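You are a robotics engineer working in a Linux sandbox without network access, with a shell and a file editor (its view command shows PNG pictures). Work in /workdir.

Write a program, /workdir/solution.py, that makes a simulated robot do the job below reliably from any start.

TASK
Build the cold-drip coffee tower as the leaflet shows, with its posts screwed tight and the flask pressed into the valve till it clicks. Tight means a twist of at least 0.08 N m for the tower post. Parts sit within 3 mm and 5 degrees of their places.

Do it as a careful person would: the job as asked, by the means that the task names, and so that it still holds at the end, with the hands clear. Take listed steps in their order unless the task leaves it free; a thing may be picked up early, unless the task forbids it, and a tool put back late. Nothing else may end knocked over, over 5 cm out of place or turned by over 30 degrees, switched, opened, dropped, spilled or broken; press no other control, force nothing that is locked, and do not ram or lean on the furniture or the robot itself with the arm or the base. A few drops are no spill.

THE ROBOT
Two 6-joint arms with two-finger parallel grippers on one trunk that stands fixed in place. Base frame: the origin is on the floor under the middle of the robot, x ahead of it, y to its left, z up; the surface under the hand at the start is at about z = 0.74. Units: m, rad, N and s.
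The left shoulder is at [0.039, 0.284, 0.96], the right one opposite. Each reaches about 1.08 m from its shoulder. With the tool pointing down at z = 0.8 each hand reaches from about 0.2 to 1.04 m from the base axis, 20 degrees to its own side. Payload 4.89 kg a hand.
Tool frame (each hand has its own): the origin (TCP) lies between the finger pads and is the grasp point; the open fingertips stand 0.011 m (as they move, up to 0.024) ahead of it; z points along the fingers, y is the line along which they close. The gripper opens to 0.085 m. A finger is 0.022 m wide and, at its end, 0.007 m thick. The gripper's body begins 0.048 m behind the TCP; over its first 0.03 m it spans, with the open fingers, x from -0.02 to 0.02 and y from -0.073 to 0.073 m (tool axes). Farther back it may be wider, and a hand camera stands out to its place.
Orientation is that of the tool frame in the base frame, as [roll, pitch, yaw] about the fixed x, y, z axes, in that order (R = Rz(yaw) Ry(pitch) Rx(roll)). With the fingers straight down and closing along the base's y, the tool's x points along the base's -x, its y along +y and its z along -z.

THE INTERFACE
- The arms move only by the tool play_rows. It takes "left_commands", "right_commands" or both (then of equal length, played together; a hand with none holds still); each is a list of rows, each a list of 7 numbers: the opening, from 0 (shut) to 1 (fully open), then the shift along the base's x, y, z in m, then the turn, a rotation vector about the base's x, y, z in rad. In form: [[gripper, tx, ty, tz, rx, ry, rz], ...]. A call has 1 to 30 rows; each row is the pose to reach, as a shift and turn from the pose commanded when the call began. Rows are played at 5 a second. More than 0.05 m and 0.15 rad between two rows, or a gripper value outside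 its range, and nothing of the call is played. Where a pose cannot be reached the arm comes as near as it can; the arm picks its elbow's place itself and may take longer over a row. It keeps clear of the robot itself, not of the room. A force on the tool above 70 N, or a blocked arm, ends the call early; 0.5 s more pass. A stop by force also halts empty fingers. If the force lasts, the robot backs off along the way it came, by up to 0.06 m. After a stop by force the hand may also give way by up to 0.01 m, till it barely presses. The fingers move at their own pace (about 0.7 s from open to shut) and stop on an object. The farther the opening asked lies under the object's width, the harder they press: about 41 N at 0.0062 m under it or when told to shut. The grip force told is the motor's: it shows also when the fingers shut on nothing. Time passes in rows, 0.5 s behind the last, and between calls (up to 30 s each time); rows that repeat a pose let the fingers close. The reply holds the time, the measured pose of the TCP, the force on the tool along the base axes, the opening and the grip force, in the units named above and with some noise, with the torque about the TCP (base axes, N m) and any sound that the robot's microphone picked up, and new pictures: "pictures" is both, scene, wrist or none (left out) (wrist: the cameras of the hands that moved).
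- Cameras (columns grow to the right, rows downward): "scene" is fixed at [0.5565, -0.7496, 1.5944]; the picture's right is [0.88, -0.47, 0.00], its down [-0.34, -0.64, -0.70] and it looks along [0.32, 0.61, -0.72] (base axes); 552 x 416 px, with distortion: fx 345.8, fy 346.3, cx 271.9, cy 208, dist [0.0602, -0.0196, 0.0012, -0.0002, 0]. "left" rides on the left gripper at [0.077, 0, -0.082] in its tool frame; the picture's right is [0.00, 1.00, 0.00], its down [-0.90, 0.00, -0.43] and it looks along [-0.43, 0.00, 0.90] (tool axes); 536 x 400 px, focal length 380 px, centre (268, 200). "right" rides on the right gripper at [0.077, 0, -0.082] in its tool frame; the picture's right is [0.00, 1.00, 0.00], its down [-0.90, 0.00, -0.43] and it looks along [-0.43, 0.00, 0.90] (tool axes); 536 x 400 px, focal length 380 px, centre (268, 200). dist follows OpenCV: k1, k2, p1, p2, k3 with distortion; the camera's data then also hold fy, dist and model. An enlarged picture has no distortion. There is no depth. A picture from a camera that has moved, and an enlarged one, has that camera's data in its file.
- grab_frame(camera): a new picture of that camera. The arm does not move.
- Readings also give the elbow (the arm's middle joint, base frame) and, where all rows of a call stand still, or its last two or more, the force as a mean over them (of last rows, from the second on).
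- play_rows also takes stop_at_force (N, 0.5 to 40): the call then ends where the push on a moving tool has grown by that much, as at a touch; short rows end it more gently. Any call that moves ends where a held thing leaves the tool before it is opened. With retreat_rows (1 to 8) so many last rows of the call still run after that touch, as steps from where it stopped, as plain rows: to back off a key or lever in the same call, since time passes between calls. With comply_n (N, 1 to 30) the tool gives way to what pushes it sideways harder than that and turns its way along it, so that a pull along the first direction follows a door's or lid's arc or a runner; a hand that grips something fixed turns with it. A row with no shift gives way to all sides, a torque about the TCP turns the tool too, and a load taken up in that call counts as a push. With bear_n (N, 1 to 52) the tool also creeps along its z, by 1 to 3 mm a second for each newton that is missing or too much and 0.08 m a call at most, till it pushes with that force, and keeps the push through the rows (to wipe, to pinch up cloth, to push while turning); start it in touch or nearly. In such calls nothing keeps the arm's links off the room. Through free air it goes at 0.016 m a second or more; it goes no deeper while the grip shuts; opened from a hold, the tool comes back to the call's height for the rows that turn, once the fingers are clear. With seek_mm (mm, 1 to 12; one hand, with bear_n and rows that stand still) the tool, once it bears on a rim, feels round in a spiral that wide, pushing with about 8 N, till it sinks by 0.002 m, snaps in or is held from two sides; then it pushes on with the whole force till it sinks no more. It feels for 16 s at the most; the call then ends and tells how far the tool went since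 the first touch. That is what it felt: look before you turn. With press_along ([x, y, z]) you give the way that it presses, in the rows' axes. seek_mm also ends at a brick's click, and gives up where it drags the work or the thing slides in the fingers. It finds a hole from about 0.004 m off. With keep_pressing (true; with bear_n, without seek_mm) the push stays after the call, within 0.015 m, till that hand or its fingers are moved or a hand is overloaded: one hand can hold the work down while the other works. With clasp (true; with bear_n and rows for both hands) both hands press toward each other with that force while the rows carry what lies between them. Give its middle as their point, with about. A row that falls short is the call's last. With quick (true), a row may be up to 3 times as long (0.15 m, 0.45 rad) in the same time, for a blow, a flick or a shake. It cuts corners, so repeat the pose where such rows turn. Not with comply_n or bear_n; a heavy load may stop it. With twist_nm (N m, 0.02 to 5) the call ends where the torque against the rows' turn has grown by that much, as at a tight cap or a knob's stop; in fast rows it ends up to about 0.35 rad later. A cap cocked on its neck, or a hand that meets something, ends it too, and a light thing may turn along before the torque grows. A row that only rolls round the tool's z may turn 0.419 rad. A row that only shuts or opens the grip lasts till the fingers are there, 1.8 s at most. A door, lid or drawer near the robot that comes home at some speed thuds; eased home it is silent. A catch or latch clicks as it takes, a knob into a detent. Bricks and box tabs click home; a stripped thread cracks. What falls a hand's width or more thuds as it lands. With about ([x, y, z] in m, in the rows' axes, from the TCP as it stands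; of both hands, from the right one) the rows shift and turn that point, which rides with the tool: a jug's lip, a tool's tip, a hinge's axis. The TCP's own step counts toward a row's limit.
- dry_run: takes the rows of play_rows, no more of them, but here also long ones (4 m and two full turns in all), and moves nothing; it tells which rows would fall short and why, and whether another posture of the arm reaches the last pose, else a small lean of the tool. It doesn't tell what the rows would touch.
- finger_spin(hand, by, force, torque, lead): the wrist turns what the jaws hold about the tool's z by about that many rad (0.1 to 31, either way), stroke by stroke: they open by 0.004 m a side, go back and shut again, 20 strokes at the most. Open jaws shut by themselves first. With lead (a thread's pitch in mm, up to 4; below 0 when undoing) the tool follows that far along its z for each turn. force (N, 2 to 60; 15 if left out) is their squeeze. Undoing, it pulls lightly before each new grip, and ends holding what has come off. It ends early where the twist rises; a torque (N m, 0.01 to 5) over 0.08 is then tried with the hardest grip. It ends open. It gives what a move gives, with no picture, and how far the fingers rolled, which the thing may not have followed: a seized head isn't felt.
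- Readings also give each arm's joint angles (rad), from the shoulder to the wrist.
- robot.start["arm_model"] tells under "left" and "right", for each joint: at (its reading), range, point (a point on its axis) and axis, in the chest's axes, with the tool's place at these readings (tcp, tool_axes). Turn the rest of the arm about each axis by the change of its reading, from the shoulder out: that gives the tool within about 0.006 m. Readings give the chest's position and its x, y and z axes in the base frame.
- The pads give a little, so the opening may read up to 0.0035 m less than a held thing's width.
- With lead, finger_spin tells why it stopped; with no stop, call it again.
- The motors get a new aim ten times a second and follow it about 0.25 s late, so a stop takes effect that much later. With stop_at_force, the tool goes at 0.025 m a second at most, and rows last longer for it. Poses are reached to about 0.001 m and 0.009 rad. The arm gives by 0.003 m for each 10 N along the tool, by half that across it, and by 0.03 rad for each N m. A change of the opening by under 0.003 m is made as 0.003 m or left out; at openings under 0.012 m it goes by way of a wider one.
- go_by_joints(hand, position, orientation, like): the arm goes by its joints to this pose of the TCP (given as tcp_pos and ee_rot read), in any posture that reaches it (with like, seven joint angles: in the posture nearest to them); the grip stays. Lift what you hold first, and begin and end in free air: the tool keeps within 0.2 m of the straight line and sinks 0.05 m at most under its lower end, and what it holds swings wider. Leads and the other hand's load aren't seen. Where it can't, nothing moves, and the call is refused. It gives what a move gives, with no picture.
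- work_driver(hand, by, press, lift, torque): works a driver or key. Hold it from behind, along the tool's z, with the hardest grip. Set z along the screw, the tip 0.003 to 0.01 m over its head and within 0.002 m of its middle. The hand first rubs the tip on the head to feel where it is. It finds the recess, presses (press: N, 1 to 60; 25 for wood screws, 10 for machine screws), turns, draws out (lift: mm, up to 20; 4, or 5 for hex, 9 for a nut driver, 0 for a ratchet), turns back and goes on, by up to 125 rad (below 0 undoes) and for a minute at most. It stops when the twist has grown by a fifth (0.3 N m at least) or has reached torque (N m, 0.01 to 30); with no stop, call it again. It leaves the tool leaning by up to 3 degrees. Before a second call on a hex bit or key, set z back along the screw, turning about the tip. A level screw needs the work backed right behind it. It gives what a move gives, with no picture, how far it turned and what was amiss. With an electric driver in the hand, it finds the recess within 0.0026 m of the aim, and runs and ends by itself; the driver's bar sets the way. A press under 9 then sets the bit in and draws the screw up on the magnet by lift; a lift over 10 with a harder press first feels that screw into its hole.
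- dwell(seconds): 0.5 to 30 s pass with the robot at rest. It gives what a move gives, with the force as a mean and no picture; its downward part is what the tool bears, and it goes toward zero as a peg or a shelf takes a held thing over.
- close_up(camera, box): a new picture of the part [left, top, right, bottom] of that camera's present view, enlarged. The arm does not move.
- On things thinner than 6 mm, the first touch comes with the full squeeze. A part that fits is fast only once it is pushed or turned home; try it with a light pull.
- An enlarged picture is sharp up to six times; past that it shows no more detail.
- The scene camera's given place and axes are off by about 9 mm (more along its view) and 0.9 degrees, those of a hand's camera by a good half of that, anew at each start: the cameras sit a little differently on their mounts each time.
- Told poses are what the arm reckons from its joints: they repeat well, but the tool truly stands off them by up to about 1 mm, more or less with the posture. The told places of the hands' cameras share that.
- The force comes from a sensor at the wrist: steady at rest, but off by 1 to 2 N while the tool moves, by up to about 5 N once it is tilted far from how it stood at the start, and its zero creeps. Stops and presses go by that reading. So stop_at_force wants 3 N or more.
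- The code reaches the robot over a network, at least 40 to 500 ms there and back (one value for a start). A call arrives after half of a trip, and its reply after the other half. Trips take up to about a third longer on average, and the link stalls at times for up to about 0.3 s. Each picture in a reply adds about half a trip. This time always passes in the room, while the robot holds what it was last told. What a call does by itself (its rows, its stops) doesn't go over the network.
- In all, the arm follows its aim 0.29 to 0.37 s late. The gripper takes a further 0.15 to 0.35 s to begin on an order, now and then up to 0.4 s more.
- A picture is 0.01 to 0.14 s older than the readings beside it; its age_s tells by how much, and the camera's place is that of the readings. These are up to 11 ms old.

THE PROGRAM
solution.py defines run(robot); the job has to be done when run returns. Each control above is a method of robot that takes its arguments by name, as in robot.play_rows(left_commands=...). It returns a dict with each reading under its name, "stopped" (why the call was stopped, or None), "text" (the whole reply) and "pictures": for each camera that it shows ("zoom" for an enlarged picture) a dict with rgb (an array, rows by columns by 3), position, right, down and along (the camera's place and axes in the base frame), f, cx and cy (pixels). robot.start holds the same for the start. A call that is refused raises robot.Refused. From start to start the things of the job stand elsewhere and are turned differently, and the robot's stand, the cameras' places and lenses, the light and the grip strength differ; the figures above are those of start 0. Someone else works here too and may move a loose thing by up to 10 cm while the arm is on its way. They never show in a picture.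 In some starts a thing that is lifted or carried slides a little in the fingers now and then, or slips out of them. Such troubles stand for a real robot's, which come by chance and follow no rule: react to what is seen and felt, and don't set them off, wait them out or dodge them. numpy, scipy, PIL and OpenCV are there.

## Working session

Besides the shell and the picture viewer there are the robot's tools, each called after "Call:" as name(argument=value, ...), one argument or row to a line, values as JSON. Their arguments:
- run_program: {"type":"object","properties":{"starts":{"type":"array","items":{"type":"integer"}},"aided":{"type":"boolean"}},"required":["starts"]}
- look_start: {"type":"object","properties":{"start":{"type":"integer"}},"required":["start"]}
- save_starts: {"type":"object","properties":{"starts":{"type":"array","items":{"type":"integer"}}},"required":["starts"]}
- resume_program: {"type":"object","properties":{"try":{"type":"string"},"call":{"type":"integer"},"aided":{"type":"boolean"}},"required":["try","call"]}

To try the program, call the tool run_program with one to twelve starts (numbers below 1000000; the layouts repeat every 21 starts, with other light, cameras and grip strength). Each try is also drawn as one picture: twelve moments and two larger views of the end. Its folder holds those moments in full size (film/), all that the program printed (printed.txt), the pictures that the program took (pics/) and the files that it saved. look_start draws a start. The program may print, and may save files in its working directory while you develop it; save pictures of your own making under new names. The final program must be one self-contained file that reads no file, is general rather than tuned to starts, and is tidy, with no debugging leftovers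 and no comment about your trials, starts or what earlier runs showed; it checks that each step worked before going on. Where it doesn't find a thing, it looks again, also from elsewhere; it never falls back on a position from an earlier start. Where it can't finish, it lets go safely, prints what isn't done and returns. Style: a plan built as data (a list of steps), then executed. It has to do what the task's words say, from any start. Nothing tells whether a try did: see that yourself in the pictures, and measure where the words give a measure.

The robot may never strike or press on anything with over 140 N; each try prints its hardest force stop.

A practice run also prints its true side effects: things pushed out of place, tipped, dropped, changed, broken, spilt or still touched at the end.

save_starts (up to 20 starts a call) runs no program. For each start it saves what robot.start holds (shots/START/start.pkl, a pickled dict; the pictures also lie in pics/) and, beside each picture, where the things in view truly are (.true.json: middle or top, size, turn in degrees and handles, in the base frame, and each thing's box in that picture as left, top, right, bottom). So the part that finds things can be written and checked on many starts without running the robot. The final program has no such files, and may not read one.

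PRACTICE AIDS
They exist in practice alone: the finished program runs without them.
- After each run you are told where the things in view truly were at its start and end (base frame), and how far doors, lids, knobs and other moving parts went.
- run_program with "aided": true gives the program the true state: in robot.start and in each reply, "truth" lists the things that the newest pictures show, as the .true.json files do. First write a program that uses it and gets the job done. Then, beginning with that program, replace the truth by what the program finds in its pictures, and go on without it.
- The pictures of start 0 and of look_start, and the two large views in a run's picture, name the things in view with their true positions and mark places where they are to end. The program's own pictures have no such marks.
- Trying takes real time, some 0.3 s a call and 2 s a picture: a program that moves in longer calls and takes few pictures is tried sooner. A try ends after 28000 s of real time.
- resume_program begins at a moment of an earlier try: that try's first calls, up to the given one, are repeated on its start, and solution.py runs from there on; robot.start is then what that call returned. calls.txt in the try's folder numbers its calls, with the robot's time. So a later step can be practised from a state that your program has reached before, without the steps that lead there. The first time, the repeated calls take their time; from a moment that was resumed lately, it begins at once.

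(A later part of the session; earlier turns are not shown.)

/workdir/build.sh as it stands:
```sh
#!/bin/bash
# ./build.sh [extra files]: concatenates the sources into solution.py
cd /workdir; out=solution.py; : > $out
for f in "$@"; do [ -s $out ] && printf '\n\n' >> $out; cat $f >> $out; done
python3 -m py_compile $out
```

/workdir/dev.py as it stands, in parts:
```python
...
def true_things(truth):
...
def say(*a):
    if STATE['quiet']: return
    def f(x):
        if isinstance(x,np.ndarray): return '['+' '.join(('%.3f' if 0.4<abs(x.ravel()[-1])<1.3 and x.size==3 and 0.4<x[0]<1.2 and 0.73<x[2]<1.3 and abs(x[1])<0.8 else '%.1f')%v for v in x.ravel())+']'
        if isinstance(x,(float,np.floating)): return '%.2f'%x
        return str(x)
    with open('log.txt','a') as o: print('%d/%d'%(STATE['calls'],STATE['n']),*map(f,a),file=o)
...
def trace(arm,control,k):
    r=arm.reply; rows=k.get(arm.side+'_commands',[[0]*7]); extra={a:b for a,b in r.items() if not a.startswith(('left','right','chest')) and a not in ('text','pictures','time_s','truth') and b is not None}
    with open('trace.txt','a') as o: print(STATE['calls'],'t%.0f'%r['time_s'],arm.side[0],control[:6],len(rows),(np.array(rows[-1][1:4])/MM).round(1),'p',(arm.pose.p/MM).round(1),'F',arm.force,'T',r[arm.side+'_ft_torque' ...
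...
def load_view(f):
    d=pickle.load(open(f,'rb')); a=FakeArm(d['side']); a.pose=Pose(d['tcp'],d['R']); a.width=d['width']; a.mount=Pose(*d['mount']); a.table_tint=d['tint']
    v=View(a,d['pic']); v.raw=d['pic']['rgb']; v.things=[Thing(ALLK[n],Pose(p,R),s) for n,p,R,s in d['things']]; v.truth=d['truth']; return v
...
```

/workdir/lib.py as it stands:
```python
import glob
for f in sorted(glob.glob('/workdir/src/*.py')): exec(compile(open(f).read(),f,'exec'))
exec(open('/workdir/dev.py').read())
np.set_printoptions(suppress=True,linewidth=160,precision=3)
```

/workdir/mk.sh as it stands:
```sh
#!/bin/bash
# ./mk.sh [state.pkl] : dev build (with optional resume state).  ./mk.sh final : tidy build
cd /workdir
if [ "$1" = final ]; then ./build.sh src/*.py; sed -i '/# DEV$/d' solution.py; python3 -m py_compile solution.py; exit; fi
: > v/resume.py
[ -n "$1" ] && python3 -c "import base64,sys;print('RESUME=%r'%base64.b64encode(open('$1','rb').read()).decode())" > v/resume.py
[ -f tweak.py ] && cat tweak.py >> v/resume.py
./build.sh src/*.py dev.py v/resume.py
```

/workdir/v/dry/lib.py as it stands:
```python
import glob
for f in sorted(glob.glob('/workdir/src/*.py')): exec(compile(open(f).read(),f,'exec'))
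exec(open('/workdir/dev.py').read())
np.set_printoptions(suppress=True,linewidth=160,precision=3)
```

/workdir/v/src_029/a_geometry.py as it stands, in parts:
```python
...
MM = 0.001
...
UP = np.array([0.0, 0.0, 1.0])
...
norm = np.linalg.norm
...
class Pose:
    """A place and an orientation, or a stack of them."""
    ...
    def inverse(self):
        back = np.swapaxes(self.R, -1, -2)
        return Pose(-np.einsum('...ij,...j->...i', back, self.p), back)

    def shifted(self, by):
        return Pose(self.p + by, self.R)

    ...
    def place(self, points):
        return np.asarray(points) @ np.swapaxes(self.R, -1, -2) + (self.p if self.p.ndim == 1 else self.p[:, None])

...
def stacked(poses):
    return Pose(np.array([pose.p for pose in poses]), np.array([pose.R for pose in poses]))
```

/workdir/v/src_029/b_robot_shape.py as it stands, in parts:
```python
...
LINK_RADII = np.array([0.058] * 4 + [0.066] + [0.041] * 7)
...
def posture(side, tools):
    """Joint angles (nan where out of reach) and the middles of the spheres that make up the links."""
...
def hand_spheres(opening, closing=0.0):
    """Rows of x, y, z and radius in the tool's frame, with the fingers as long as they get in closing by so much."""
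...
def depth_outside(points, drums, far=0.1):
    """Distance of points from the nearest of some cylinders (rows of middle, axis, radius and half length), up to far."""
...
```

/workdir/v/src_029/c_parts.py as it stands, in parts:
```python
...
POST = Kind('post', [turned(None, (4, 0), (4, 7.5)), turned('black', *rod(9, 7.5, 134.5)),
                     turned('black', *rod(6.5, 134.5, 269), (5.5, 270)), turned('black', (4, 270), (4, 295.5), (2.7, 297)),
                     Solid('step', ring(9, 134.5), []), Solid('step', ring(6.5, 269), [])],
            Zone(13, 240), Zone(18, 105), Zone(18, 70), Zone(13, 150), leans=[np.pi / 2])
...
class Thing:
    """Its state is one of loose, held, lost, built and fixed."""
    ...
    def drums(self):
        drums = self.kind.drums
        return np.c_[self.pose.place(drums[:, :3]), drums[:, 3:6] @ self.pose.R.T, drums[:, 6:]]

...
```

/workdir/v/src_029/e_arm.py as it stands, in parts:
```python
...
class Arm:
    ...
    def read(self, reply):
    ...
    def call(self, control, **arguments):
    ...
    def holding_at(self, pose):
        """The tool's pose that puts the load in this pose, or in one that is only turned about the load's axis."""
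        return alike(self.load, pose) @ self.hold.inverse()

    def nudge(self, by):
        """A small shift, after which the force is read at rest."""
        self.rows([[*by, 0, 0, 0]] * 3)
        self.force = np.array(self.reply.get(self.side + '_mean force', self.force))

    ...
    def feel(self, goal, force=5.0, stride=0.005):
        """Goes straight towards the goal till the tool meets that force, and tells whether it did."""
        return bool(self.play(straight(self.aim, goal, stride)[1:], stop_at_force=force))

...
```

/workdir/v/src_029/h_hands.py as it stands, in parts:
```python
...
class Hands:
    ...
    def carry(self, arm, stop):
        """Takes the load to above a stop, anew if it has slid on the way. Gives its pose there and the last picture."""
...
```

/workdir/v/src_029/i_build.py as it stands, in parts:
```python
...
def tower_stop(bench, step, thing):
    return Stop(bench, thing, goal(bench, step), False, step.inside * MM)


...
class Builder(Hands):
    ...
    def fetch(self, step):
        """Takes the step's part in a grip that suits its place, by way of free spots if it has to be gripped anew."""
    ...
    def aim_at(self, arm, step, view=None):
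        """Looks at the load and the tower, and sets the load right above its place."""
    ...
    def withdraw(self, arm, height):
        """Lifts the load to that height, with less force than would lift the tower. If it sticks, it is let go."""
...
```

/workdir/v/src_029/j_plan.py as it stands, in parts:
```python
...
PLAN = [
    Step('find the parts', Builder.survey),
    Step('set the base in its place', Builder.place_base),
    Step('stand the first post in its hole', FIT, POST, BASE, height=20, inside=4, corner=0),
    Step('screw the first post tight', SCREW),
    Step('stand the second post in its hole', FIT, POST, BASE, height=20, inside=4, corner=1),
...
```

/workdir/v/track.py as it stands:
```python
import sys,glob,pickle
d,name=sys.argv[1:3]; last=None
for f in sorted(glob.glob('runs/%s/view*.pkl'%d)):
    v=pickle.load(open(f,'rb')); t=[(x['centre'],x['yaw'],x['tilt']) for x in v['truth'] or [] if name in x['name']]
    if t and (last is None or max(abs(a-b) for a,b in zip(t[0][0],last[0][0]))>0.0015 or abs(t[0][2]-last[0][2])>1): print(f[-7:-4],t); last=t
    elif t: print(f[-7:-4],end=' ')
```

```bash
cd /workdir; echo "#### 35"; grep -v true-est runs/029_start35/log.txt | cut -c1-170 | sed -n 2,48p; grep -v '^ ' runs/029_start35/trace.txt | tail -22 | head -9 | cut -c1-330
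```

```text
#### 35
50/20 mounts [-0.2 -3.2 0.4] [2.5 -2.2 4.9] [('flask', [0.772, -0.42]), ('block', [0.772, -0.42])]
50/20 == step 1 set the base in its place t 149.80 cpu 38 MB 282
50/20 site [0.700 -0.020 0.740] from [0.944 0.017 0.740]
50/20 take carafe left tilt 0.00 under
52/21 locate carafe [-0.2 0.4 -0.0] tilt 0.00 0.69 0.68 merit 0.69
55/21   width 47.60 force [0.7 0.8 0.7]
56/22   stands 0.67 [-0.1 -0.1 -0.0] 0.67 0.13 0.26 0.15 0.21
59/23   hold 0.88
62/23 set down carafe [0.790 0.190 0.740] 0.00 [0.7 -0.4 0.1]
64/23 take funnel right tilt 0.00 under
67/24 locate funnel [0.4 0.1 -0.0] tilt 0.00 0.99 0.99 merit 0.99
70/24   width 45.20 force [-0.2 -0.4 -0.1]
71/24 TROUBLE the fingers did not close on the funnel 
72/24 == step 1 set the base in its place t 225.20 cpu 48 MB 282
72/24 site [0.700 -0.020 0.740] from [0.944 0.017 0.740]
82/29 found again funnel [0.719 -0.007 0.751] tilt 0.00 moved 0.33
82/29 take funnel right tilt 12.00 over
85/30 locate funnel [-0.3 0.2 -0.0] tilt 0.00 0.98 0.98 merit 0.98
88/30   width 53.60 force [0.0 -0.1 0.7]
89/31   stands 0.77 [-0.3 0.0 -0.1] 0.77 0.20 0.46 0.12 0.19
92/32   hold 0.91
95/32 set down funnel [0.760 -0.275 0.740] 0.00 [0.5 -0.4 -0.1]
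97/32 take finial left tilt 0.00 under
100/33 locate finial [0.2 0.3 -0.0] tilt 0.00 0.87 0.87 merit 0.87
103/33   width 17.60 force [-0.4 0.7 -0.1]
104/34   stands 0.82 [-0.1 0.0 -0.0] 0.82 0.12 0.42 0.18 0.22
107/35   hold 0.95
110/35 set down finial [0.655 0.145 0.740] 0.00 [-0.6 0.0 -0.0]
114/36 locate base [0.0 0.3 -0.0] tilt 0.00 0.89 0.89 merit 0.89
116/36 TROUBLE the fingers did not find the recess 
117/36 == step 1 set the base in its place t 354.90 cpu 78 MB 282
117/36 site [0.700 -0.020 0.740] from [0.944 0.017 0.740]
129/41 found again base [0.944 0.017 0.752] tilt 0.00 moved 0.05
132/42 locate base [-0.3 0.0 -0.0] tilt 0.00 0.88 0.87 merit 0.88
134/42 TROUBLE the fingers did not find the recess 
135/42 == step 1 set the base in its place t 412.60 cpu 92 MB 282
135/42 site [0.700 -0.020 0.740] from [0.944 0.017 0.740]
147/47 found again base [0.944 0.017 0.752] tilt 0.00 moved 0.48
150/48 locate base [-0.2 -0.0 0.0] tilt 0.00 0.90 0.90 merit 0.90
152/48 TROUBLE the fingers did not find the recess 
153/48 == step 1 set the base in its place t 470.80 cpu 106 MB 282
153/48 site [0.700 -0.020 0.740] from [0.944 0.017 0.740]
164/53 found again base [0.944 0.017 0.752] tilt 0.00 moved 0.97
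166/54 locate base [-0.3 0.1 0.0] tilt 0.00 0.91 0.91 merit 0.91
168/54 TROUBLE the fingers did not find the recess 
169/54 == step 1 set the base in its place t 523.10 cpu 119 MB 282
169/54 site [0.700 -0.020 0.740] from [0.944 0.017 0.740]
183 t570 l play_r 6 [ -0.5   0.3 -60. ] p [922.   19.3 800.2] F [-0.1 -0.4  0.6] T [0.06, 0.0, 0.05] w0.0 
184 t573 l play_r 15 [  0.   0. -28.] p [922.2  19.2 784.6] F [-0.1  0.   0.1] T [0.0, -0.01, 0.05] w0.0 {'stopped': "stopped in row 12 (left hand): the force on the tool changed by as much as was asked; the commanded pose now lies on the row's line, as f
185 t575 l play_r 8 [-0.6 -0.3 75.7] p [921.2  18.8 859.5] F [-0.3  0.1 -0.6] T [-0.04, -0.07, 0.01] w0.0 
186 t578 l play_r 9 [-114.7   55.   157.3] p [ 806.2   74.4 1016.4] F [-0.5  0.3 -0.1] T [-0.05, -0.07, 0.0] w85.2 
187 t579 l play_r 1 [0. 0. 0.] p [ 806.4   74.3 1016.6] F [-0.5  0.2  0.1] T [-0.04, -0.07, -0.01] w85.2 
188 t584 l play_r 18 [112.9  99.9  -5.7] p [ 919.2  174.2 1011.1] F [-0.9  0.2  0. ] T [-0.04, -0.12, 0.05] w85.2 
189 t585 l play_r 1 [0. 0. 0.] p [ 919.   174.  1011.4] F [-0.9  0.   0. ] T [-0.02, -0.13, 0.06] w85.2 
190 t589 l play_r 9 [ -18.6 -114.8 -178.2] p [901.2  59.2 833.3] F [-1.1  0.3 -0.1] T [-0.04, -0.13, 0.07] w85.2 
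191 t590 l play_r 1 [0. 0. 0.] p [900.7  58.7 833.5] F [-0.8  0.8 -0.2] T [-0.11, -0.11, 0.02] w85.2 
```

```bash
cd /workdir; echo "#### 10"; awk '/== step 11 /{p=1} /== step 12 /{p=0} p' runs/029_start10/log.txt | cut -c1-170 | awk '/lower True/{n++; if(n>3 && n%24) next} 1' | head -70; python3 v/track.py 029_start10 funnel | tail -4
```

```text
#### 10
273/66 == step 11 put the cup in the large holder t 954.70 cpu 110 MB 287
273/66 take cup right tilt 45.00 over
276/67 locate cup [1.1 1.0 -0.0] tilt 90.00 0.85 0.85 merit 0.85
279/67   width 55.80 force [-1.2 1.6 1.4]
280/68     true-est *cup [-0.7 -0.9 -0. ] t90
280/68   stands 0.90 [-0.4 0.0 0.4] 0.90 0.90 0.90 0.90 0.89
283/69     true-est *cup [ 0.5 -0.3  1.5] t0
283/69   hold 0.59
283/69   tower [0.4 -0.4] 0.29 support 0.52 111
283/69   bearer [-0.1 -0.2] merit 0.57 14
287/69   lower False [-0.3 0.5 66.7] push [0.1 0.0 0.4] Tz 0.06
289/69   lower False [0.3 0.5 26.6] push [0.1 -0.0 0.4] Tz 0.08
291/69   lower True [1.2 -0.0 24.8] push [2.7 1.9 2.9] Tz 0.26
294/69   lower True [2.0 0.1 24.9] push [0.9 -0.1 2.7] Tz 0.09
297/70     true-est *cup [ 0.4 -0.2  1.7] t0
297/70   hold 0.69
297/70   tower [-0.3 0.1] -0.19 support 0.63 131
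297/70   bearer [-0.0 -1.0] merit 0.85 17
301/70   lower False [-0.1 0.1 28.1] push [1.0 0.8 1.6] Tz 0.11
304/70   lower True [0.9 -0.1 26.0] push [2.3 1.2 3.5] Tz 0.16
365/70   lower True [2.2 -1.9 19.2] push [-0.2 -0.5 3.0] Tz 0.30
391/71     true-est base [ 0.  -3.2  0. ] t0 post [-1.8 -0.1  0. ] t0 post [-1.4 -5.7  0. ] t0 post [ 3.3 -2.9  0. ] t0 large [ 0.6 -2.8  0.5] t0 caraf [ 0.  -3.2  0. ] t
391/71   hold 0.68
391/71   tower [-0.0 -3.0] -2.46 support 0.63 131
391/71   bearer [0.1 -0.8] merit 0.82 17
395/71   lower False [-1.5 0.3 28.0] push [-0.3 -0.2 0.5] Tz 0.08
449/71   lower True [0.1 0.5 20.2] push [1.2 -0.4 1.5] Tz 0.27
523/71   lower True [-0.5 0.4 21.2] push [1.3 0.7 1.1] Tz 0.40
587/72     true-est base [ 5.1 -4.2  0. ] t0 post [2.  0.3 0. ] t0 post [ 3.  -8.8  0. ] t0 post [10.2 -4.1  0. ] t0 large [ 5.2 -4.7  0.5] t0 caraf [ 5.1 -4.2  0. ] t0 *
587/72   hold 0.56
587/72   tower [4.7 -4.0] 1.71 support 0.26 125
587/72 TROUBLE the tower is not where it was 
591/73     true-est base [ 5.1 -4.2  0. ] t0 post [2.  0.3 0. ] t0 post [ 3.  -8.8  0. ] t0 post [10.2 -4.1  0. ] t0 large [ 5.2 -4.7  0.5] t0 caraf [ 5.1 -4.2  0. ] t0 *
591/73   hold 0.88
594/73 set down cup [0.756 -0.259 0.768] 90.00 [-0.1 -0.2 -0.2]
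596/73 == step 11 put the cup in the large holder t 1430.90 cpu 119 MB 287
598/74     true-est base [ 5.1 -4.2  0. ] t0 post [2.  0.3 0. ] t0 post [ 3.  -8.8  0. ] t0 post [10.2 -4.1  0. ] t0 large [ 5.2 -4.7  0.5] t0 caraf [ 5.1 -4.2  0. ] t0 f
601/75     true-est base [ 5.1 -4.2  0. ] t0 post [2.  0.3 0. ] t0 post [ 3.  -8.8  0. ] t0 post [10.2 -4.1  0. ] t0 large [ 5.2 -4.7  0.5] t0 caraf [ 5.1 -4.2  0. ] t0 f
603/76     true-est base [ 5.1 -4.2  0. ] t0 post [2.  0.3 0. ] t0 post [ 3.  -8.8  0. ] t0 post [10.2 -4.1  0. ] t0 large [ 5.2 -4.7  0.5] t0 caraf [ 5.1 -4.2  0. ] t0 f
603/76 take cup right tilt 55.00 under
608/77     true-est post [-8.9 11.  -0. ] t0 post [ -6.5 -10.9  -0. ] t0 post [11.   1.4 -0. ] t0
608/77 locate cup [-0.6 -1.3 -0.0] tilt 90.00 0.57 0.57 merit 0.57
611/77   width 55.80 force [0.3 0.7 1.8]
612/78     true-est post [-8.9 11.  -0. ] t0 post [ -6.5 -10.9  -0. ] t0 post [11.   1.4 -0. ] t0 *cup [ 0.5 -0.1 -0. ] t90
612/78   stands 0.46 [0.3 -0.1 0.2] 0.46 0.35 0.39 0.32 0.39
616/79     true-est post [-8.9 11.  -0. ] t0 post [ -6.5 -10.9  -0. ] t0 post [11.   1.4 -0. ] t0 *cup [ 0.7 -0.5 -0.2] t1
616/79   hold 0.56
616/79   tower [1.4 0.1] 0.88 support 0.23 167
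616/79   bearer [0.0 0.0] merit 0.00 0
620/79   lower False [0.0 0.1 67.3] push [-0.1 0.3 0.2] Tz -0.09
627/80     true-est post [-8.9 11.  -0. ] t0 post [ -6.5 -10.9  -0. ] t0 post [11.   1.4 -0. ] t0 *cup [ 0.1 -0.4 -0.3] t1
627/80   hold 0.48
627/80   tower [-2.0 -1.0] -0.67 support 0.29 180
627/80   bearer [0.1 -0.1] merit 0.17 24
637/80   lower True [-1.3 0.1 39.6] push [0.5 0.2 4.2] Tz -0.10
662/81     true-est post [-8.9 11.  -0. ] t0 post [ -6.5 -10.9  -0. ] t0 post [11.   1.4 -0. ] t0 *cup [ 0.4 -0.6 -0.5] t0
662/81   hold 0.51
662/81   tower [-0.9 -0.3] 0.29 support 0.17 165
662/81   bearer [0.3 0.7] merit 0.22 25
723/81   lower True [0.0 -0.6 36.8] push [-0.1 0.3 3.1] Tz -0.07
775/82     true-est base [-3.5  0.5 -0. ] t0 post [-8.9  9.  -0. ] t0 post [-7.5 -9.9 -0. ] t0 post [ 7.   1.4 -0. ] t0 large [-2.7 -0.5  0.5] t0 caraf [-3.5  0.5 -0. ] t
775/82   hold 0.53
775/82   tower [0.7 -1.7] -0.47 support 0.49 174
775/82   bearer [-0.1 -0.3] merit 0.23 25
809/82   lower True [-0.8 -0.4 40.2] push [0.2 -0.1 3.0] Tz -0.12
883/82   lower True [1.0 -1.0 29.0] push [-0.8 -2.1 1.4] Tz -0.23
931/82 TROUBLE the cup does not go into its place 
936/83     true-est base [-7.2 -4.8 -0. ] t0 post [-8.2 -4.8 -0. ] t0 post [-8.  -6.6 -0. ] t0 post [-6.3 -5.  -0. ] t0 large [-7.3 -5.8  0.5] t0 caraf [-7.2 -4.8 -0. ] t
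936/83   hold 0.67
939/83 set down cup [0.755 -0.260 0.768] 90.00 [-0.2 -0.2 0.5]
072 [([0.709, -0.016, 0.861], -74.0, 0)]
073 074 075 076 077 078 079 080 081 082 [([0.707, -0.017, 0.861], -73.0, 0)]
083 [([0.704, -0.024, 0.861], -66.0, 0)]
084 085 086 087 088 089 090 091 092 093 094 095 096 097 098 099 100 101 102 103 104 105 106 107 108 109 110 111 112 113 114 115 116 117 118 119 120 121 122 123 124 125 126 
```

```bash
cd /workdir; python3 v/track.py 029_start10 grounds | grep '\[' | sed 's/.*\([0-9][0-9][0-9] \[\)/\1/' | head -5; grep -nE "gone|found again|TROUBLE|== step|take " runs/029_start10/log.txt | cut -c1-130 | sed -n 1,42p | grep -vE 'screw|stand the'; echo; echo "### 15";  awk '/== step 6 /{p=1} /== step 9 /{p=0} p' runs/029_start15/log.txt | cut -c1-190 | awk '/lower /{n++; if(n>2 && n%14) next} !/lower /{n=0} 1' | head -90
```

```text
001 [([0.672, -0.183, 0.789], 26.0, 0)]
021 [([0.757, -0.221, 0.789], 32.0, 0)]
023 [([0.716, -0.289, 0.768], -52.0, 90)]
069 [([0.704, -0.009, 1.045], -120.0, 0)]
070 [([0.705, -0.009, 1.007], -119.0, 0)]
1:0/0 == step 0 find the parts t 0.00 cpu 1 MB 101
3:50/20 == step 1 set the base in its place t 143.40 cpu 37 MB 287
5:50/20 take finial right tilt 0.00 under
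15:75/25 gone: cup
17:85/30 found again cup [0.716 -0.289 0.768] tilt 90.00 moved 0.25
19:95/35 found again carafe [0.630 -0.320 0.790] tilt 0.00 moved 0.14
25:104/37 take post left tilt 25.00 over
41:133/42 take post left tilt 25.00 over
57:165/47 take post left tilt 12.00 over
71:193/52 == step 8 put the carafe in the recess t 766.40 cpu 99 MB 287
72:193/52 take carafe right tilt 0.00 under
87:219/57 == step 9 put the funnel on the carafe t 831.70 cpu 105 MB 287
88:219/57 take funnel right tilt 0.00 under
105:244/62 == step 10 slide the large holder down the posts t 887.80 cpu 108 MB 287
106:244/62 take large holder left tilt 25.00 under
122:273/66 == step 11 put the cup in the large holder t 954.70 cpu 110 MB 287
123:273/66 take cup right tilt 45.00 over
238:587/72 TROUBLE the tower is not where it was 
242:596/73 == step 11 put the cup in the large holder t 1430.90 cpu 119 MB 287
246:603/76 take cup right tilt 55.00 under
360:931/82 TROUBLE the cup does not go into its place 
364:941/83 == step 11 put the cup in the large holder t 1948.60 cpu 130 MB 287
368:948/86 take cup right tilt 35.00 under
414:1055/92 == step 12 lay the spreader in the cup t 2148.20 cpu 137 MB 287
415:1055/92 take spreader right tilt 0.00 under
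450:1123/98 == step 13 put the small holder on the posts t 2266.60 cpu 141 MB 287
451:1123/98 take small holder left tilt 0.00 under
470:1158/102 == step 14 cap the first post t 2335.90 cpu 143 MB 287
471:1158/102 take finial right tilt 0.00 under
486:1180/106 == step 15 cap the second post t 2386.40 cpu 146 MB 287
487:1180/106 take finial right tilt 12.00 over
502:1201/110 == step 16 cap the third post t 2429.50 cpu 148 MB 287
503:1201/110 take finial right tilt 12.00 over
518:1223/114 == step 17 put the valve in the small holder t 2478.30 cpu 151 MB 287
519:1223/114 take valve right tilt 0.00 under
536:1248/118 == step 18 press the flask into the valve till it clicks t 2527.80 cpu 153 MB 287

### 15
121/32 == step 6 stand the third post in its hole t 539.70 cpu 64 MB 291
121/32 take post left tilt 12.00 over
124/33 locate post [-0.0 -0.2 -0.0] tilt 0.00 0.91 0.93 merit 0.93
127/33   width 12.90 force [0.900 0.500 1.200]
128/34     true-est *post [-0.4  0.6 -0.5] t0
128/34   stands 0.94 [-0.9 -0.0 -0.2] 0.94 0.71 0.93 0.56 0.83
130/34 TROUBLE the post slipped out of the fingers 
130/34 == step 6 stand the third post in its hole t 565.40 cpu 66 MB 291
141/39 found again post [0.645 -0.087 0.771] tilt 91.17 moved 0.69
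141/39     true-est [1.1 -0.1 0.6] true tilt 91
141/39 take post left tilt 75.00 under
144/40 locate post [0.0 -0.9 -0.0] tilt 91.17 0.98 0.96 merit 0.98
149/40   width 17.50 force [0.8 0.8 -1.0]
150/41     true-est *post [0.9 1.3 0.6] t91
150/41   stands 0.70 [-0.0 -0.3 -0.0] 0.70 0.58 0.61 0.63 0.54
153/42     true-est *post [ 0.2  0.5 -0.1] t0
153/42   hold 0.78
153/42   tower [5.3 1.9] -4.24 support 0.76 25
157/43     true-est *post [ 0.5 -0.2 -0.4] t0
157/43 gone: funnel
157/43   hold 0.78
157/43   tower [4.1 1.8] -3.62 support 0.93 71
161/43   gauge [0.5 -0.3 0.6]
165/43   lower True [-0.0 0.3 3.8] push [0.3 0.4 4.0] Tz -0.20
168/44     true-est base [-4.  -1.4  0. ] t0 post [ 1.6 -1.8  0. ] t0 post [-5.5  3.3  0. ] t0 *post [ 0.7 -0.4  0.5] t0
168/44   hold 0.48
168/44   tower [-0.2 -0.5] 0.56 support 0.94 124
172/44   gauge [0.2 -0.2 -0.2]
176/44   lower True [-0.5 -0.5 4.2] push [-0.6 -0.7 4.1] Tz -0.17
180/44   lower True [0.9 0.3 4.0] push [0.0 0.0 4.0] Tz -0.14
203/45     true-est base [-3.8 -0.9  0. ] t0 post [-5.1  3.2  0. ] t0 *post [ 0.1 -0.2 -0.4] t0
203/45   hold 0.45 SLID 43.51 tilt 12.06
203/45   tower [0.2 0.1] -0.32 support 0.90 83
203/45 TROUBLE no room for the left hand 
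208/46     true-est base [-4.  -1.1  0. ] t0 post [ 1.3 -1.4  0. ] t0 post [-5.4  3.4  0. ] t0 *post [ 1.2  2.6 12.1] t79
208/46   hold 0.66 SLID 54.82 tilt 76.95
210/47     true-est base [-4.  -1.1  0. ] t0 post [ 1.3 -1.4  0. ] t0 post [-5.4  3.4  0. ] t0 *post [ 5.4 -5.4 -1.4] t14
210/47   hold 0.58 SLID 2.62 tilt 12.31
213/47 set down post [0.672 -0.264 0.741] 12.06 [0.6 0.4 -0.9]
215/47 == step 6 stand the third post in its hole t 779.20 cpu 84 MB 291
219/48     true-est base [-4.  -1.1  0. ] t0 post [ 1.3 -1.4  0. ] t0 post [-5.4  3.4  0. ] t0
221/49     true-est base [-4.  -1.1  0. ] t0 post [ 1.3 -1.4  0. ] t0 post [-5.4  3.4  0. ] t0
223/50     true-est base [-4.  -1.1  0. ] t0 post [ 1.3 -1.4  0. ] t0 post [-5.4  3.4  0. ] t0
225/51     true-est base [-4.  -1.1  0. ] t0 post [ 1.3 -1.4  0. ] t0 post [-5.4  3.4  0. ] t0
227/52     true-est base [-4.  -1.1  0. ] t0 post [ 1.3 -1.4  0. ] t0 post [-5.4  3.4  0. ] t0
227/52 found again post [0.630 -0.377 0.749] tilt 90.00 moved 0.27
227/52     true-est [-0.1 -0.2 -0.0] true tilt 90
229/53     true-est base [-4.  -1.1  0. ] t0 post [ 1.3 -1.4  0. ] t0 post [-5.4  3.4  0. ] t0
231/54     true-est base [-4.  -1.1  0. ] t0 post [ 1.3 -1.4  0. ] t0 post [-5.4  3.4  0. ] t0
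233/55     true-est base [-4.  -1.1  0. ] t0 post [ 1.3 -1.4  0. ] t0 post [-5.4  3.4  0. ] t0
235/56     true-est base [-4.  -1.1  0. ] t0 post [ 1.3 -1.4  0. ] t0 post [-5.4  3.4  0. ] t0
239/57     true-est base [-4.  -1.1  0. ] t0 post [ 1.3 -1.4  0. ] t0 post [-5.4  3.4  0. ] t0
239/57 found again funnel [0.712 -0.362 0.751] tilt 0.00 moved 8.40
239/57     true-est [-0.5 0.1 -0.0] true tilt 0
239/57 take post right tilt 65.00 under
242/58     true-est base [-4.  -1.1  0. ] t0 post [ 1.3 -1.4  0. ] t0 post [-5.4  3.4  0. ] t0
242/58 locate post [0.1 0.6 -0.0] tilt 90.00 0.63 0.62 merit 0.63
245/58   width 17.50 force [-0.4 1.1 -0.8]
246/59     true-est base [-4.  -1.1  0. ] t0 post [ 1.3 -1.4  0. ] t0 post [-5.4  3.4  0. ] t0 *post [-0.7  0.6 -0. ] t90
246/59   stands 0.74 [-0.0 0.2 -0.0] 0.74 0.71 0.71 0.72 0.67
249/60     true-est base [-4.  -1.1  0. ] t0 post [ 1.3 -1.4  0. ] t0 post [-5.4  3.4  0. ] t0 *post [ 0.3  0.7 -0.6] t1
249/60   hold 0.60
249/60   tower [-7.0 2.9] 0.04 support 0.98 47
253/61     true-est base [ 3.  -3.9  0. ] t0 post [ 8.2 -4.3  0. ] t0 *post [ 0.3  0.3 -0.4] t1
253/61   hold 0.42
253/61   tower [3.5 -5.2] 4.82 support 0.95 107
257/61   gauge [-0.4 0.2 0.7]
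261/61   lower True [-0.2 -0.9 4.0] push [-0.6 0.1 3.8] Tz 0.11
264/62     true-est post [-1.5  1.3  0. ] t0 *post [-0.4 -0.4  0.3] t1
264/62   hold 0.71
264/62   tower [0.1 -0.9] 1.55 support 0.99 78
268/62   gauge [-0.0 -0.0 -0.1]
272/62   lower True [0.0 0.6 3.9] push [-0.2 -0.6 4.3] Tz 0.07
276/62   lower True [-0.2 0.5 4.1] push [0.0 0.0 3.8] Tz 0.12
299/63     true-est base [-0.6  2.1  0. ] t0 post [-3.6  2.1  0. ] t0 post [ 1.9 -0.7  0. ] t0 *post [ 0.2 -0.   0.3] t1
299/63   hold 0.74
299/63   tower [0.1 -0.3] 0.29 support 1.00 82
303/63   gauge [0.3 -0.0 -0.1]
307/63   lower True [0.2 0.7 4.1] push [-0.2 0.3 4.1] Tz 0.11
311/63   lower True [0.1 -0.1 4.0] push [-0.1 -0.4 3.9] Tz 0.15
359/63   lower True [-0.2 0.5 4.1] push [-0.2 0.1 3.8] Tz 0.08
382/64     true-est base [-0.7  2.5  0. ] t0 post [-4.1  2.5  0. ] t0 post [ 1.9 -0.7  0. ] t0 *post [-0.2 -0.2  0.2] t1
382/64   hold 0.72
382/64   tower [0.2 0.2] -0.09 support 1.00 79
386/64   gauge [0.2 -0.4 -0.2]
390/64   lower True [-0.3 -0.6 4.1] push [-0.2 0.2 4.0] Tz 0.10
394/64   lower True [0.1 -0.8 4.3] push [-0.7 -0.5 4.0] Tz 0.20
441/64   lower True [0.1 -0.3 4.2] push [-0.3 0.1 4.2] Tz 0.09
467/64 TROUBLE the post does not go into its place 
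471/65     true-est base [-0.9  2.3  0. ] t0 post [-4.2  2.2  0. ] t0 post [ 1.6 -0.8  0. ] t0 *post [ 1.2  0.3 -0.4] t2
```

```bash
cd /workdir; awk '/^471\/65/{p=1} /== step 9 /{p=0} p' runs/029_start15/log.txt | grep -v 'true-est' | cut -c1-150 | awk '/lower /{n++; if(n>2 && n%8) next} !/lower /{n=0} 1' | head -70; echo '### 19'; tail -22 runs/029_start19/log.txt | cut -c1-150 | grep -v press; python3 v/track.py 029_start19 'flask lid' | tail -2 | cut -c1-100
```

```text
471/65   hold 0.84 SLID 12.62 tilt 4.08
473/66   hold 0.87
476/66 set down post [0.775 0.085 0.740] 0.19 [-0.4 0.6 0.2]
478/66 == step 6 stand the third post in its hole t 1285.10 cpu 109 MB 291
494/74 found again post [0.586 0.073 0.749] tilt 90.00 moved 0.45
494/74 take post right tilt 65.00 over
496/75 locate post [-0.6 0.2 -0.0] tilt 90.00 0.89 0.88 merit 0.89
499/75   width 12.90 force [0.1 -0.5 -0.8]
500/76   stands 0.85 [-0.5 0.2 0.2] 0.85 0.76 0.83 0.81 0.83
503/77   hold 0.31 SLID 27.19 tilt 9.11
505/78   hold 0.38
505/78   tower [0.2 -0.5] -0.54 support 1.00 21
508/79   hold 0.35
508/79   tower [0.2 0.0] -0.01 support 1.00 5
512/79   gauge [0.4 0.9 -1.5]
516/79   lower True [0.7 1.2 4.2] push [0.3 -0.7 3.9] Tz 0.36
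519/80   hold 0.37
519/80   tower [0.0 0.0] 0.00 support 0.00 0
523/80   gauge [-1.3 0.1 -0.2]
527/80   lower True [-0.8 0.1 4.2] push [0.1 0.2 3.8] Tz 0.33
531/80   lower True [-1.6 0.2 4.5] push [0.1 -0.3 4.1] Tz 0.31
554/81   hold 0.39 SLID 19.92 tilt 7.43
554/81   tower [-0.1 -0.1] -0.34 support 1.00 22
558/81   gauge [0.6 -0.2 -4.6]
562/81   lower True [0.6 0.4 3.8] push [-0.6 0.0 4.6] Tz 0.19
566/81   lower True [1.6 0.7 4.0] push [0.1 -0.3 3.9] Tz 0.31
590/81   lower True [1.2 0.3 3.8] push [-0.3 -0.2 4.3] Tz 0.21
621/81   lower True [0.7 0.4 3.6] push [0.5 -0.0 4.0] Tz 0.28
640/82   hold 0.49 SLID 2.02 tilt 0.96
640/82   tower [0.0 0.0] 0.00 support 0.00 0
644/82   gauge [0.1 1.2 0.9]
648/82   lower True [-0.3 -0.4 3.7] push [0.1 0.4 4.5] Tz 0.27
652/82   lower True [0.0 0.8 3.9] push [0.1 -0.1 3.7] Tz 0.22
664/83 confirm post [-0.7 2.1 -0.0] merit 0.88 0.86 50
664/83 == step 7 screw the third post tight t 1634.80 cpu 129 MB 291
668/83 screwed right the twist at the wrist rose to the torque asked for 18.66 [-1.6 1.5 -3.0]
671/84   tower [-2.4 0.1] -0.93 support 0.65 417
671/84 == step 8 put the carafe in the recess t 1746.50 cpu 129 MB 291
671/84 take carafe right tilt 65.00 under
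673/85 locate carafe [0.3 -0.1 0.0] tilt 0.00 0.75 0.76 merit 0.76
676/85   width 47.90 force [-1.0 -0.6 -1.4]
677/86   stands 0.57 [0.1 0.5 -0.1] 0.57 0.59 0.60 0.37 0.55
680/87   hold 0.60 SLID 0.50 tilt 0.39
680/87   tower [-0.3 -0.0] -0.05 support 0.88 183
684/88   hold 0.54
684/88   tower [0.0 0.2] 0.14 support 0.89 236
688/88   lower True [0.1 0.7 22.0] push [1.5 4.0 0.1] Tz -0.21
691/88   lower True [0.1 1.4 20.4] push [0.4 1.8 1.1] Tz -0.09
702/89   hold 0.55
702/89   tower [-0.1 -0.2] -0.10 support 0.88 236
706/89   lower True [-0.5 0.1 23.3] push [-0.4 1.4 2.9] Tz 0.03
709/89   lower True [-0.8 0.9 23.0] push [-0.6 0.4 2.7] Tz 0.06
726/89   lower True [0.4 1.9 5.9] push [0.1 0.0 -0.1] Tz 0.03
754/89   lower True [-1.3 1.0 7.2] push [-1.2 -0.7 0.4] Tz 0.06
783/89 TROUBLE the carafe is stuck 
783/89 == step 8 put the carafe in the recess t 1977.90 cpu 135 MB 291
785/90   tower [-1.6 -0.8] 0.68 support 0.78 446
785/90 confirm carafe [-0.7 -1.1 -0.0] merit 0.55 0.41 95
### 19
528/101 confirm flask [-0.0 0.1 -0.0] merit 0.53 0.26 157
528/101 == step 19 put the lid on the flask t 1369.90 cpu 123 MB 290
528/101 take lid right tilt 25.00 over
532/102 locate lid [-0.5 -0.5 -0.0] tilt 0.00 1.00 1.00 merit 1.00
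535/102   width 52.00 force [0.8 -1.5 -0.4]
536/103     true-est *lid [ 1.2 -0.1 -0. ] t0
536/103   stands 0.88 [-0.0 0.3 -0.0] 0.88 0.30 0.42 0.30 0.26
539/104     true-est *lid [1.  0.2 0.4] t0
539/104   hold 0.83
539/104   tower [-0.9 1.4] -0.12 support 0.58 153
539/104   bearer [1.0 -0.1] merit 0.47 46
543/104   lower False [-0.6 0.2 40.3] push [0.1 0.2 0.3] Tz 0.07
545/104   lower False [-0.4 0.5 8.1] push [-0.0 0.2 0.6] Tz 0.08
547/104   lower True [-0.1 -0.6 0.4] push [0.7 0.0 2.9] Tz 0.05
551/105     true-est post [ 0.4 -1.8  0. ] t0 post [ 1.7 -1.4  0. ] t0 finia [ 1.7 -1.4 -0.1] t0
551/105 confirm lid [0.1 -0.3 -0.0] merit 0.97 1.00 32
551/105 == step 20 move the hands clear t 1420.30 cpu 126 MB 290
002 003 004 005 006 007 008 009 010 011 012 013 014 015 016 017 018 019 020 021 022 023 024 025 026 
105 [([0.684, 0.024, 1.176], -175.0, 0)]
```

View /workdir/runs/029_start19/film.png

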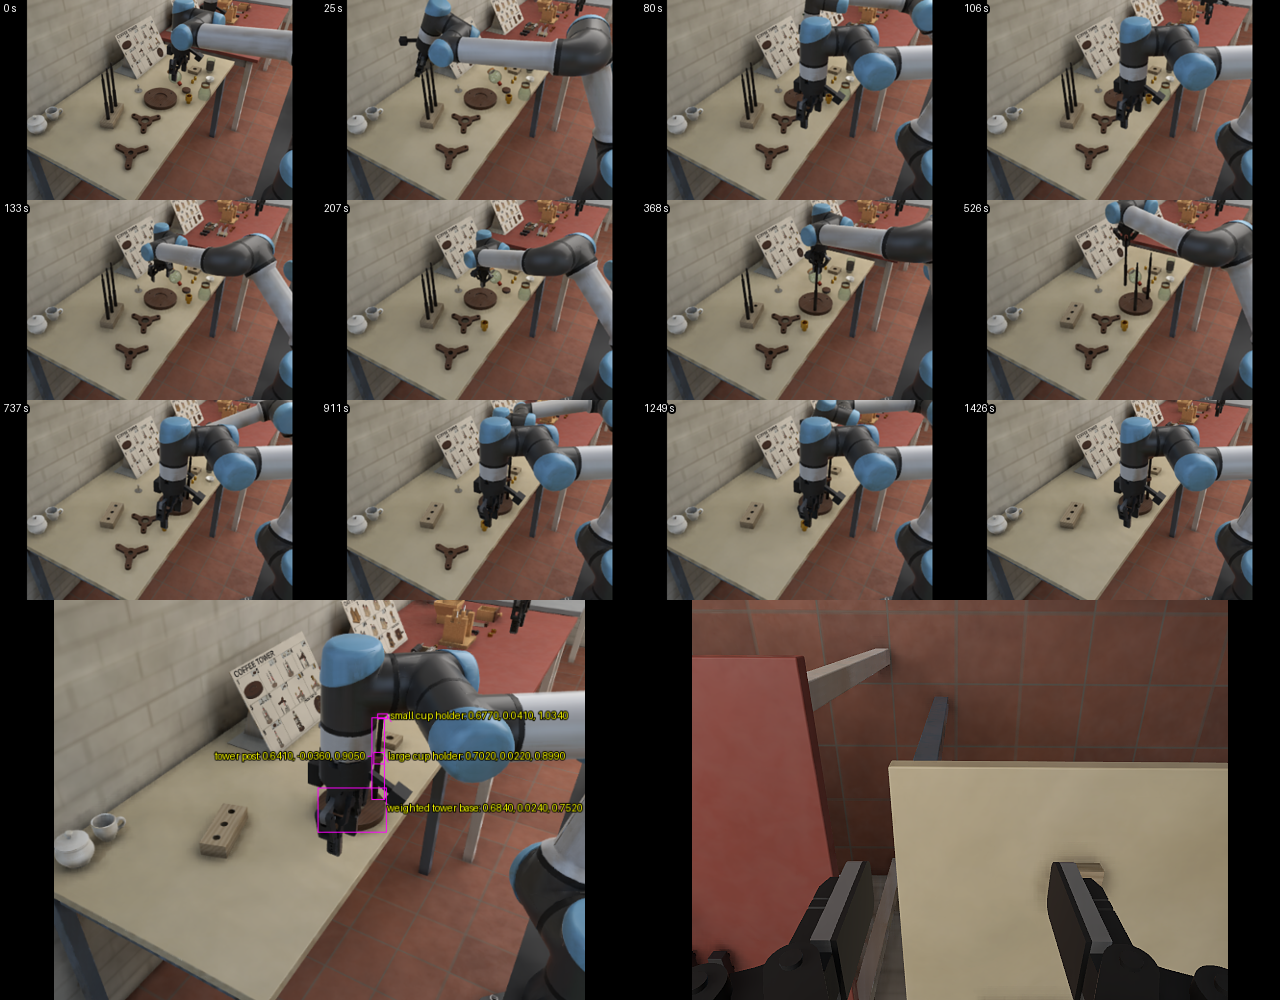

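```bash
cd /workdir; export OMP_NUM_THREADS=1; cat > v/c.py <<'E'
exec(open('lib.py').read())
def case(d,n,call):
    v=load_view('runs/%s/view%03d.pkl'%(d,n)); line=[l for l in open('runs/%s/trace.txt'%d) if l.startswith('%d t'%call)][0]
    p=np.array(line.split(' p [')[1].split(']')[0].split(),float)*MM; tool=Pose(p,v.tool.R)
    posts=[t for t in true_things(v.truth) if t.kind is POST]
    D=np.vstack([Thing(POST,Pose(np.r_[t.pose.p[:2],0.7565])).drums() for t in posts]); sph=hand_spheres(v.width)
    g=depth_outside(tool.place(sph[:,:3]),D)-sph[:,3]; k=np.argsort(g)[:3]; J,L=posture(v.arm.side,stacked([tool]))
    print(d,call,len(posts),'w',v.width,line.split(' F ')[1][:48],'link %.0f'%((depth_outside(L[0],D)-LINK_RADII).min()/MM))
    for i in k: print('    sphere',i,(sph[i]/MM).round(),'gap %.1f'%(g[i]/MM))
    for t in posts:
        pts=tool.inverse().place(np.c_[np.tile(t.pose.p[:2],(60,1)),np.linspace(.76,1.0535,60)]); dd=(norm(pts[:,None]-sph[:,:3],axis=-1)-sph[:,3]).min(1)
        if dd.min()<0.03: print('    post axis nearest (tool mm)',(pts[dd.argmin()]/MM).round(),'z %.3f'%np.linspace(.76,1.0535,60)[dd.argmin()])
case('029_start10',69,291); case('029_start10',70,304); case('029_start10',80,637); case('029_start15',88,688); case('029_start15',89,706)
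E
python3 v/c.py
```

```text
029_start10 291 3 w 0.0558 [2.7 3.2 3.2] T [-0.47, -0.06, 0.26] w55.8 
 link 34
    sphere 45 [ -7.  59. -56.   8.] gap 2.1
    sphere 46 [  7.  59. -56.   8.] gap 8.4
    sphere 47 [ -7.  62. -81.   8.] gap 9.4
    post axis nearest (tool mm) [-12.  46. -60.] z 1.044
    post axis nearest (tool mm) [ 18. -74. -24.] z 1.039
029_start10 304 3 w 0.0558 [1.6 2.7 3.9] T [-0.46, -0.18, 0.16] w55.8 
 link 34
    sphere 45 [ -7.  59. -56.   8.] gap 1.8
    sphere 46 [  7.  59. -56.   8.] gap 8.2
    sphere 47 [ -7.  62. -81.   8.] gap 9.7
    post axis nearest (tool mm) [-13.  46. -59.] z 1.044
    post axis nearest (tool mm) [ 18. -73. -22.] z 1.039
029_start10 637 3 w 0.0554 [-0.6  1.4  2.9] T [-0.34, 0.28, -0.1] w55.4 
 link 34
    sphere 5 [  0. -24. -88.  18.] gap 4.2
    sphere 4 [  0.   0. -66.  18.] gap 11.6
    sphere 32 [  7. -59. -56.   8.] gap 16.4
    post axis nearest (tool mm) [  9. -32. -67.] z 1.054
029_start15 688 3 w 0.0475 [-0.1  3.8 -3.1] T [0.12, -0.31, -0.21] w47.5 
 link 34
    sphere 46 [  7.  57. -55.   8.] gap 2.5
    sphere 45 [ -7.  57. -55.   8.] gap 3.4
    sphere 6 [  0.  24. -88.  18.] gap 6.9
    post axis nearest (tool mm) [  6.  40. -55.] z 0.899
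029_start15 706 3 w 0.0475 [-0.9  0.1 -1.2] T [0.27, -0.21, 0.03] w47.5 
 link 34
    sphere 46 [  7.  57. -55.   8.] gap 2.0
    sphere 45 [ -7.  57. -55.   8.] gap 2.9
    sphere 44 [  7.  52. -30.   8.] gap 7.3
    post axis nearest (tool mm) [  7.  40. -54.] z 0.899
    post axis nearest (tool mm) [-18. -73.  -1.] z 0.899
```

```bash
cd /workdir; ls runs/029_start38/state1[01]*; cat > tweak.py <<'E'
def fun(arm):
    r=arm.robot.grab_frame(camera='right'); return [(x['centre'],x['yaw'],x['tilt']) for x in r['truth'] if 'funnel' in x['name'] or 'carafe' in x['name']]
def experiment(b,step):
    arm=b.fetch(step); view=b.carry(arm,tower_stop(b.bench,step,arm.load))[1]; place=b.aim_at(arm,step,view)
    arm.feel(arm.holding_at(place.shifted(0.008*UP))); say('above',fun(arm))
    arm.feel(arm.aim.shifted(-0.013*UP),4,0.002); arm.nudge(-0.001*UP); say('touch',arm.force,fun(arm))
    for k in range(2): arm.call('dwell',seconds=30); say('dwell',arm.force,fun(arm))
    for k in range(30):
        arm.feel(arm.aim.shifted(-0.0053*UP),4,0.002); arm.nudge(-0.001*UP)
        if k%2: say('tap',k,arm.force,fun(arm))
    arm.nudge(0.003*UP); say('up',fun(arm)); b.withdraw(arm,place.p[2]+0.068); say('out',fun(arm))
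    raise SystemExit
PLAN[11].action=experiment
_run=run
def run(robot):
    try: _run(robot)
    except SystemExit: pass
E
./mk.sh runs/029_start38/state11_*.pkl
```

```text
runs/029_start38/state10_206.pkl
runs/029_start38/state11_233.pkl
```

Call:
resume_program(
  try="029_start38",
  call=233,
  aided=true,
)

```text
start 38: the program ran to its end; ended at 1028 s after 99 calls; force stops 0; side effects: drip cup is still touched; picture: runs/030_start38/film.png
truly, at the start (base frame, m): weighted tower base middle [0.751, 0.098, 0.752], turned -86.0 degrees; brass finial middle [0.945, 0.151, 0.751], turned 29.0 degrees; brass finial middle [0.882, 0.092, 0.751], turned 3.0 degrees; brass finial middle [0.835, -0.232, 0.751], turned 87.0 degrees; large cup holder middle [0.69, 0.357, 0.747], turned -85.0 degrees; small cup holder middle [0.789, 0.6, 0.747], turned -110.0 degrees; glass carafe middle [0.706, -0.171, 0.79], turned 143.0 degrees; china funnel middle [0.591, 0.164, 0.751], turned 155.0 degrees; grounds cup middle [0.611, -0.3, 0.789], turned 176.0 degrees; drip spreader middle [0.847, -0.081, 0.762], turned -83.0 degrees; drip valve middle [0.903, -0.237, 0.766], turned -68.0 degrees; flask lid middle [0.951, 0.041, 0.75], turned -173.0 degrees; tower post middle [0.845, 0.394, 0.894], turned -71.0 degrees; tower post middle [0.863, 0.342, 0.894], turned -71.0 degrees; tower post middle [0.88, 0.29, 0.894], turned -71.0 degrees; water flask middle [0.718, -0.299, 0.808], turned -65.0 degrees
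truly, at the end (base frame, m): weighted tower base middle [0.673, 0.035, 0.752], turned -89.0 degrees; brass finial middle [0.945, 0.151, 0.751], turned 29.0 degrees; brass finial middle [0.882, 0.092, 0.751], turned 3.0 degrees; brass finial middle [0.835, -0.232, 0.751], turned 87.0 degrees; large cup holder middle [0.692, 0.035, 0.899], turned -89.0 degrees; small cup holder middle [0.789, 0.6, 0.747], turned -110.0 degrees; glass carafe middle [0.673, 0.035, 0.808], turned 158.0 degrees; china funnel middle [0.673, 0.035, 0.861], turned 148.0 degrees; grounds cup middle [0.674, 0.034, 1.005], turned -156.0 degrees; drip spreader middle [0.847, -0.081, 0.762], turned -83.0 degrees; drip valve middle [0.903, -0.237, 0.766], turned -68.0 degrees; flask lid middle [0.951, 0.041, 0.75], turned -173.0 degrees; tower post middle [0.637, -0.03, 0.905], turned -106.0 degrees; tower post middle [0.635, 0.098, 0.905], turned -94.0 degrees; tower post middle [0.747, 0.036, 0.905], turned -91.0 degrees; water flask middle [0.718, -0.299, 0.808], turned -65.0 degrees
```

```bash
cd /workdir; grep -E 'above|touch|dwell|tap|up |out ' runs/030_start38/log.txt | cut -c1-170
```

```text
233/51 == step 11 put the cup in the large holder t 833.90 cpu 3 MB 99
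233/51 take cup right tilt 0.00 under
236/52 locate cup [-0.3 0.8 -0.0] tilt 0.00 0.78 0.78 merit 0.78
240/53     true-est *cup [ 0.8 -0.5 -0. ] t0
243/54     true-est *cup [ 0.9 -0.5 -0. ] t0
246/54 above [([0.673, 0.034, 0.808], 158.0, 0), ([0.673, 0.035, 0.861], 147.0, 0)]
249/54 touch [0.2 0.0 0.4] [([0.673, 0.034, 0.808], 158.0, 0), ([0.673, 0.035, 0.861], 147.0, 0)]
251/54 dwell [0.4 -0.1 0.2] [([0.673, 0.034, 0.808], 158.0, 0), ([0.673, 0.035, 0.861], 147.0, 0)]
253/54 dwell [0.2 -0.3 0.2] [([0.673, 0.035, 0.808], 158.0, 0), ([0.673, 0.035, 0.861], 148.0, 0)]
258/54 tap 1 [0.4 -0.1 0.5] [([0.673, 0.035, 0.808], 158.0, 0), ([0.673, 0.035, 0.861], 148.0, 0)]
263/54 tap 3 [0.3 -0.1 0.5] [([0.673, 0.035, 0.808], 158.0, 0), ([0.673, 0.035, 0.861], 148.0, 0)]
268/54 tap 5 [0.3 -0.0 0.5] [([0.673, 0.035, 0.808], 158.0, 0), ([0.673, 0.035, 0.861], 148.0, 0)]
273/54 tap 7 [0.3 0.0 0.5] [([0.673, 0.035, 0.808], 158.0, 0), ([0.673, 0.035, 0.861], 148.0, 0)]
278/54 tap 9 [0.2 -0.1 0.4] [([0.673, 0.035, 0.808], 158.0, 0), ([0.673, 0.035, 0.861], 148.0, 0)]
283/54 tap 11 [0.3 -0.1 0.4] [([0.673, 0.035, 0.808], 158.0, 0), ([0.673, 0.035, 0.861], 148.0, 0)]
288/54 tap 13 [0.3 -0.1 0.4] [([0.673, 0.035, 0.808], 158.0, 0), ([0.673, 0.035, 0.861], 148.0, 0)]
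293/54 tap 15 [0.3 -0.0 0.4] [([0.673, 0.035, 0.808], 158.0, 0), ([0.673, 0.035, 0.861], 148.0, 0)]
298/54 tap 17 [0.3 -0.1 0.4] [([0.673, 0.035, 0.808], 158.0, 0), ([0.673, 0.035, 0.861], 148.0, 0)]
303/54 tap 19 [0.4 -0.1 0.5] [([0.673, 0.035, 0.808], 158.0, 0), ([0.673, 0.035, 0.861], 148.0, 0)]
308/54 tap 21 [0.3 -0.1 0.4] [([0.673, 0.035, 0.808], 158.0, 0), ([0.673, 0.035, 0.861], 148.0, 0)]
313/54 tap 23 [0.3 -0.1 0.4] [([0.673, 0.035, 0.808], 158.0, 0), ([0.673, 0.035, 0.861], 148.0, 0)]
318/54 tap 25 [0.2 -0.1 0.4] [([0.673, 0.035, 0.808], 158.0, 0), ([0.673, 0.035, 0.861], 148.0, 0)]
323/54 tap 27 [0.3 -0.0 0.5] [([0.673, 0.035, 0.808], 158.0, 0), ([0.673, 0.035, 0.861], 148.0, 0)]
328/54 tap 29 [0.3 -0.1 0.5] [([0.673, 0.035, 0.808], 158.0, 0), ([0.673, 0.035, 0.861], 148.0, 0)]
330/54 up [([0.673, 0.035, 0.808], 158.0, 0), ([0.673, 0.035, 0.861], 148.0, 0)]
332/54 out [([0.673, 0.035, 0.808], 158.0, 0), ([0.673, 0.035, 0.861], 148.0, 0)]
```

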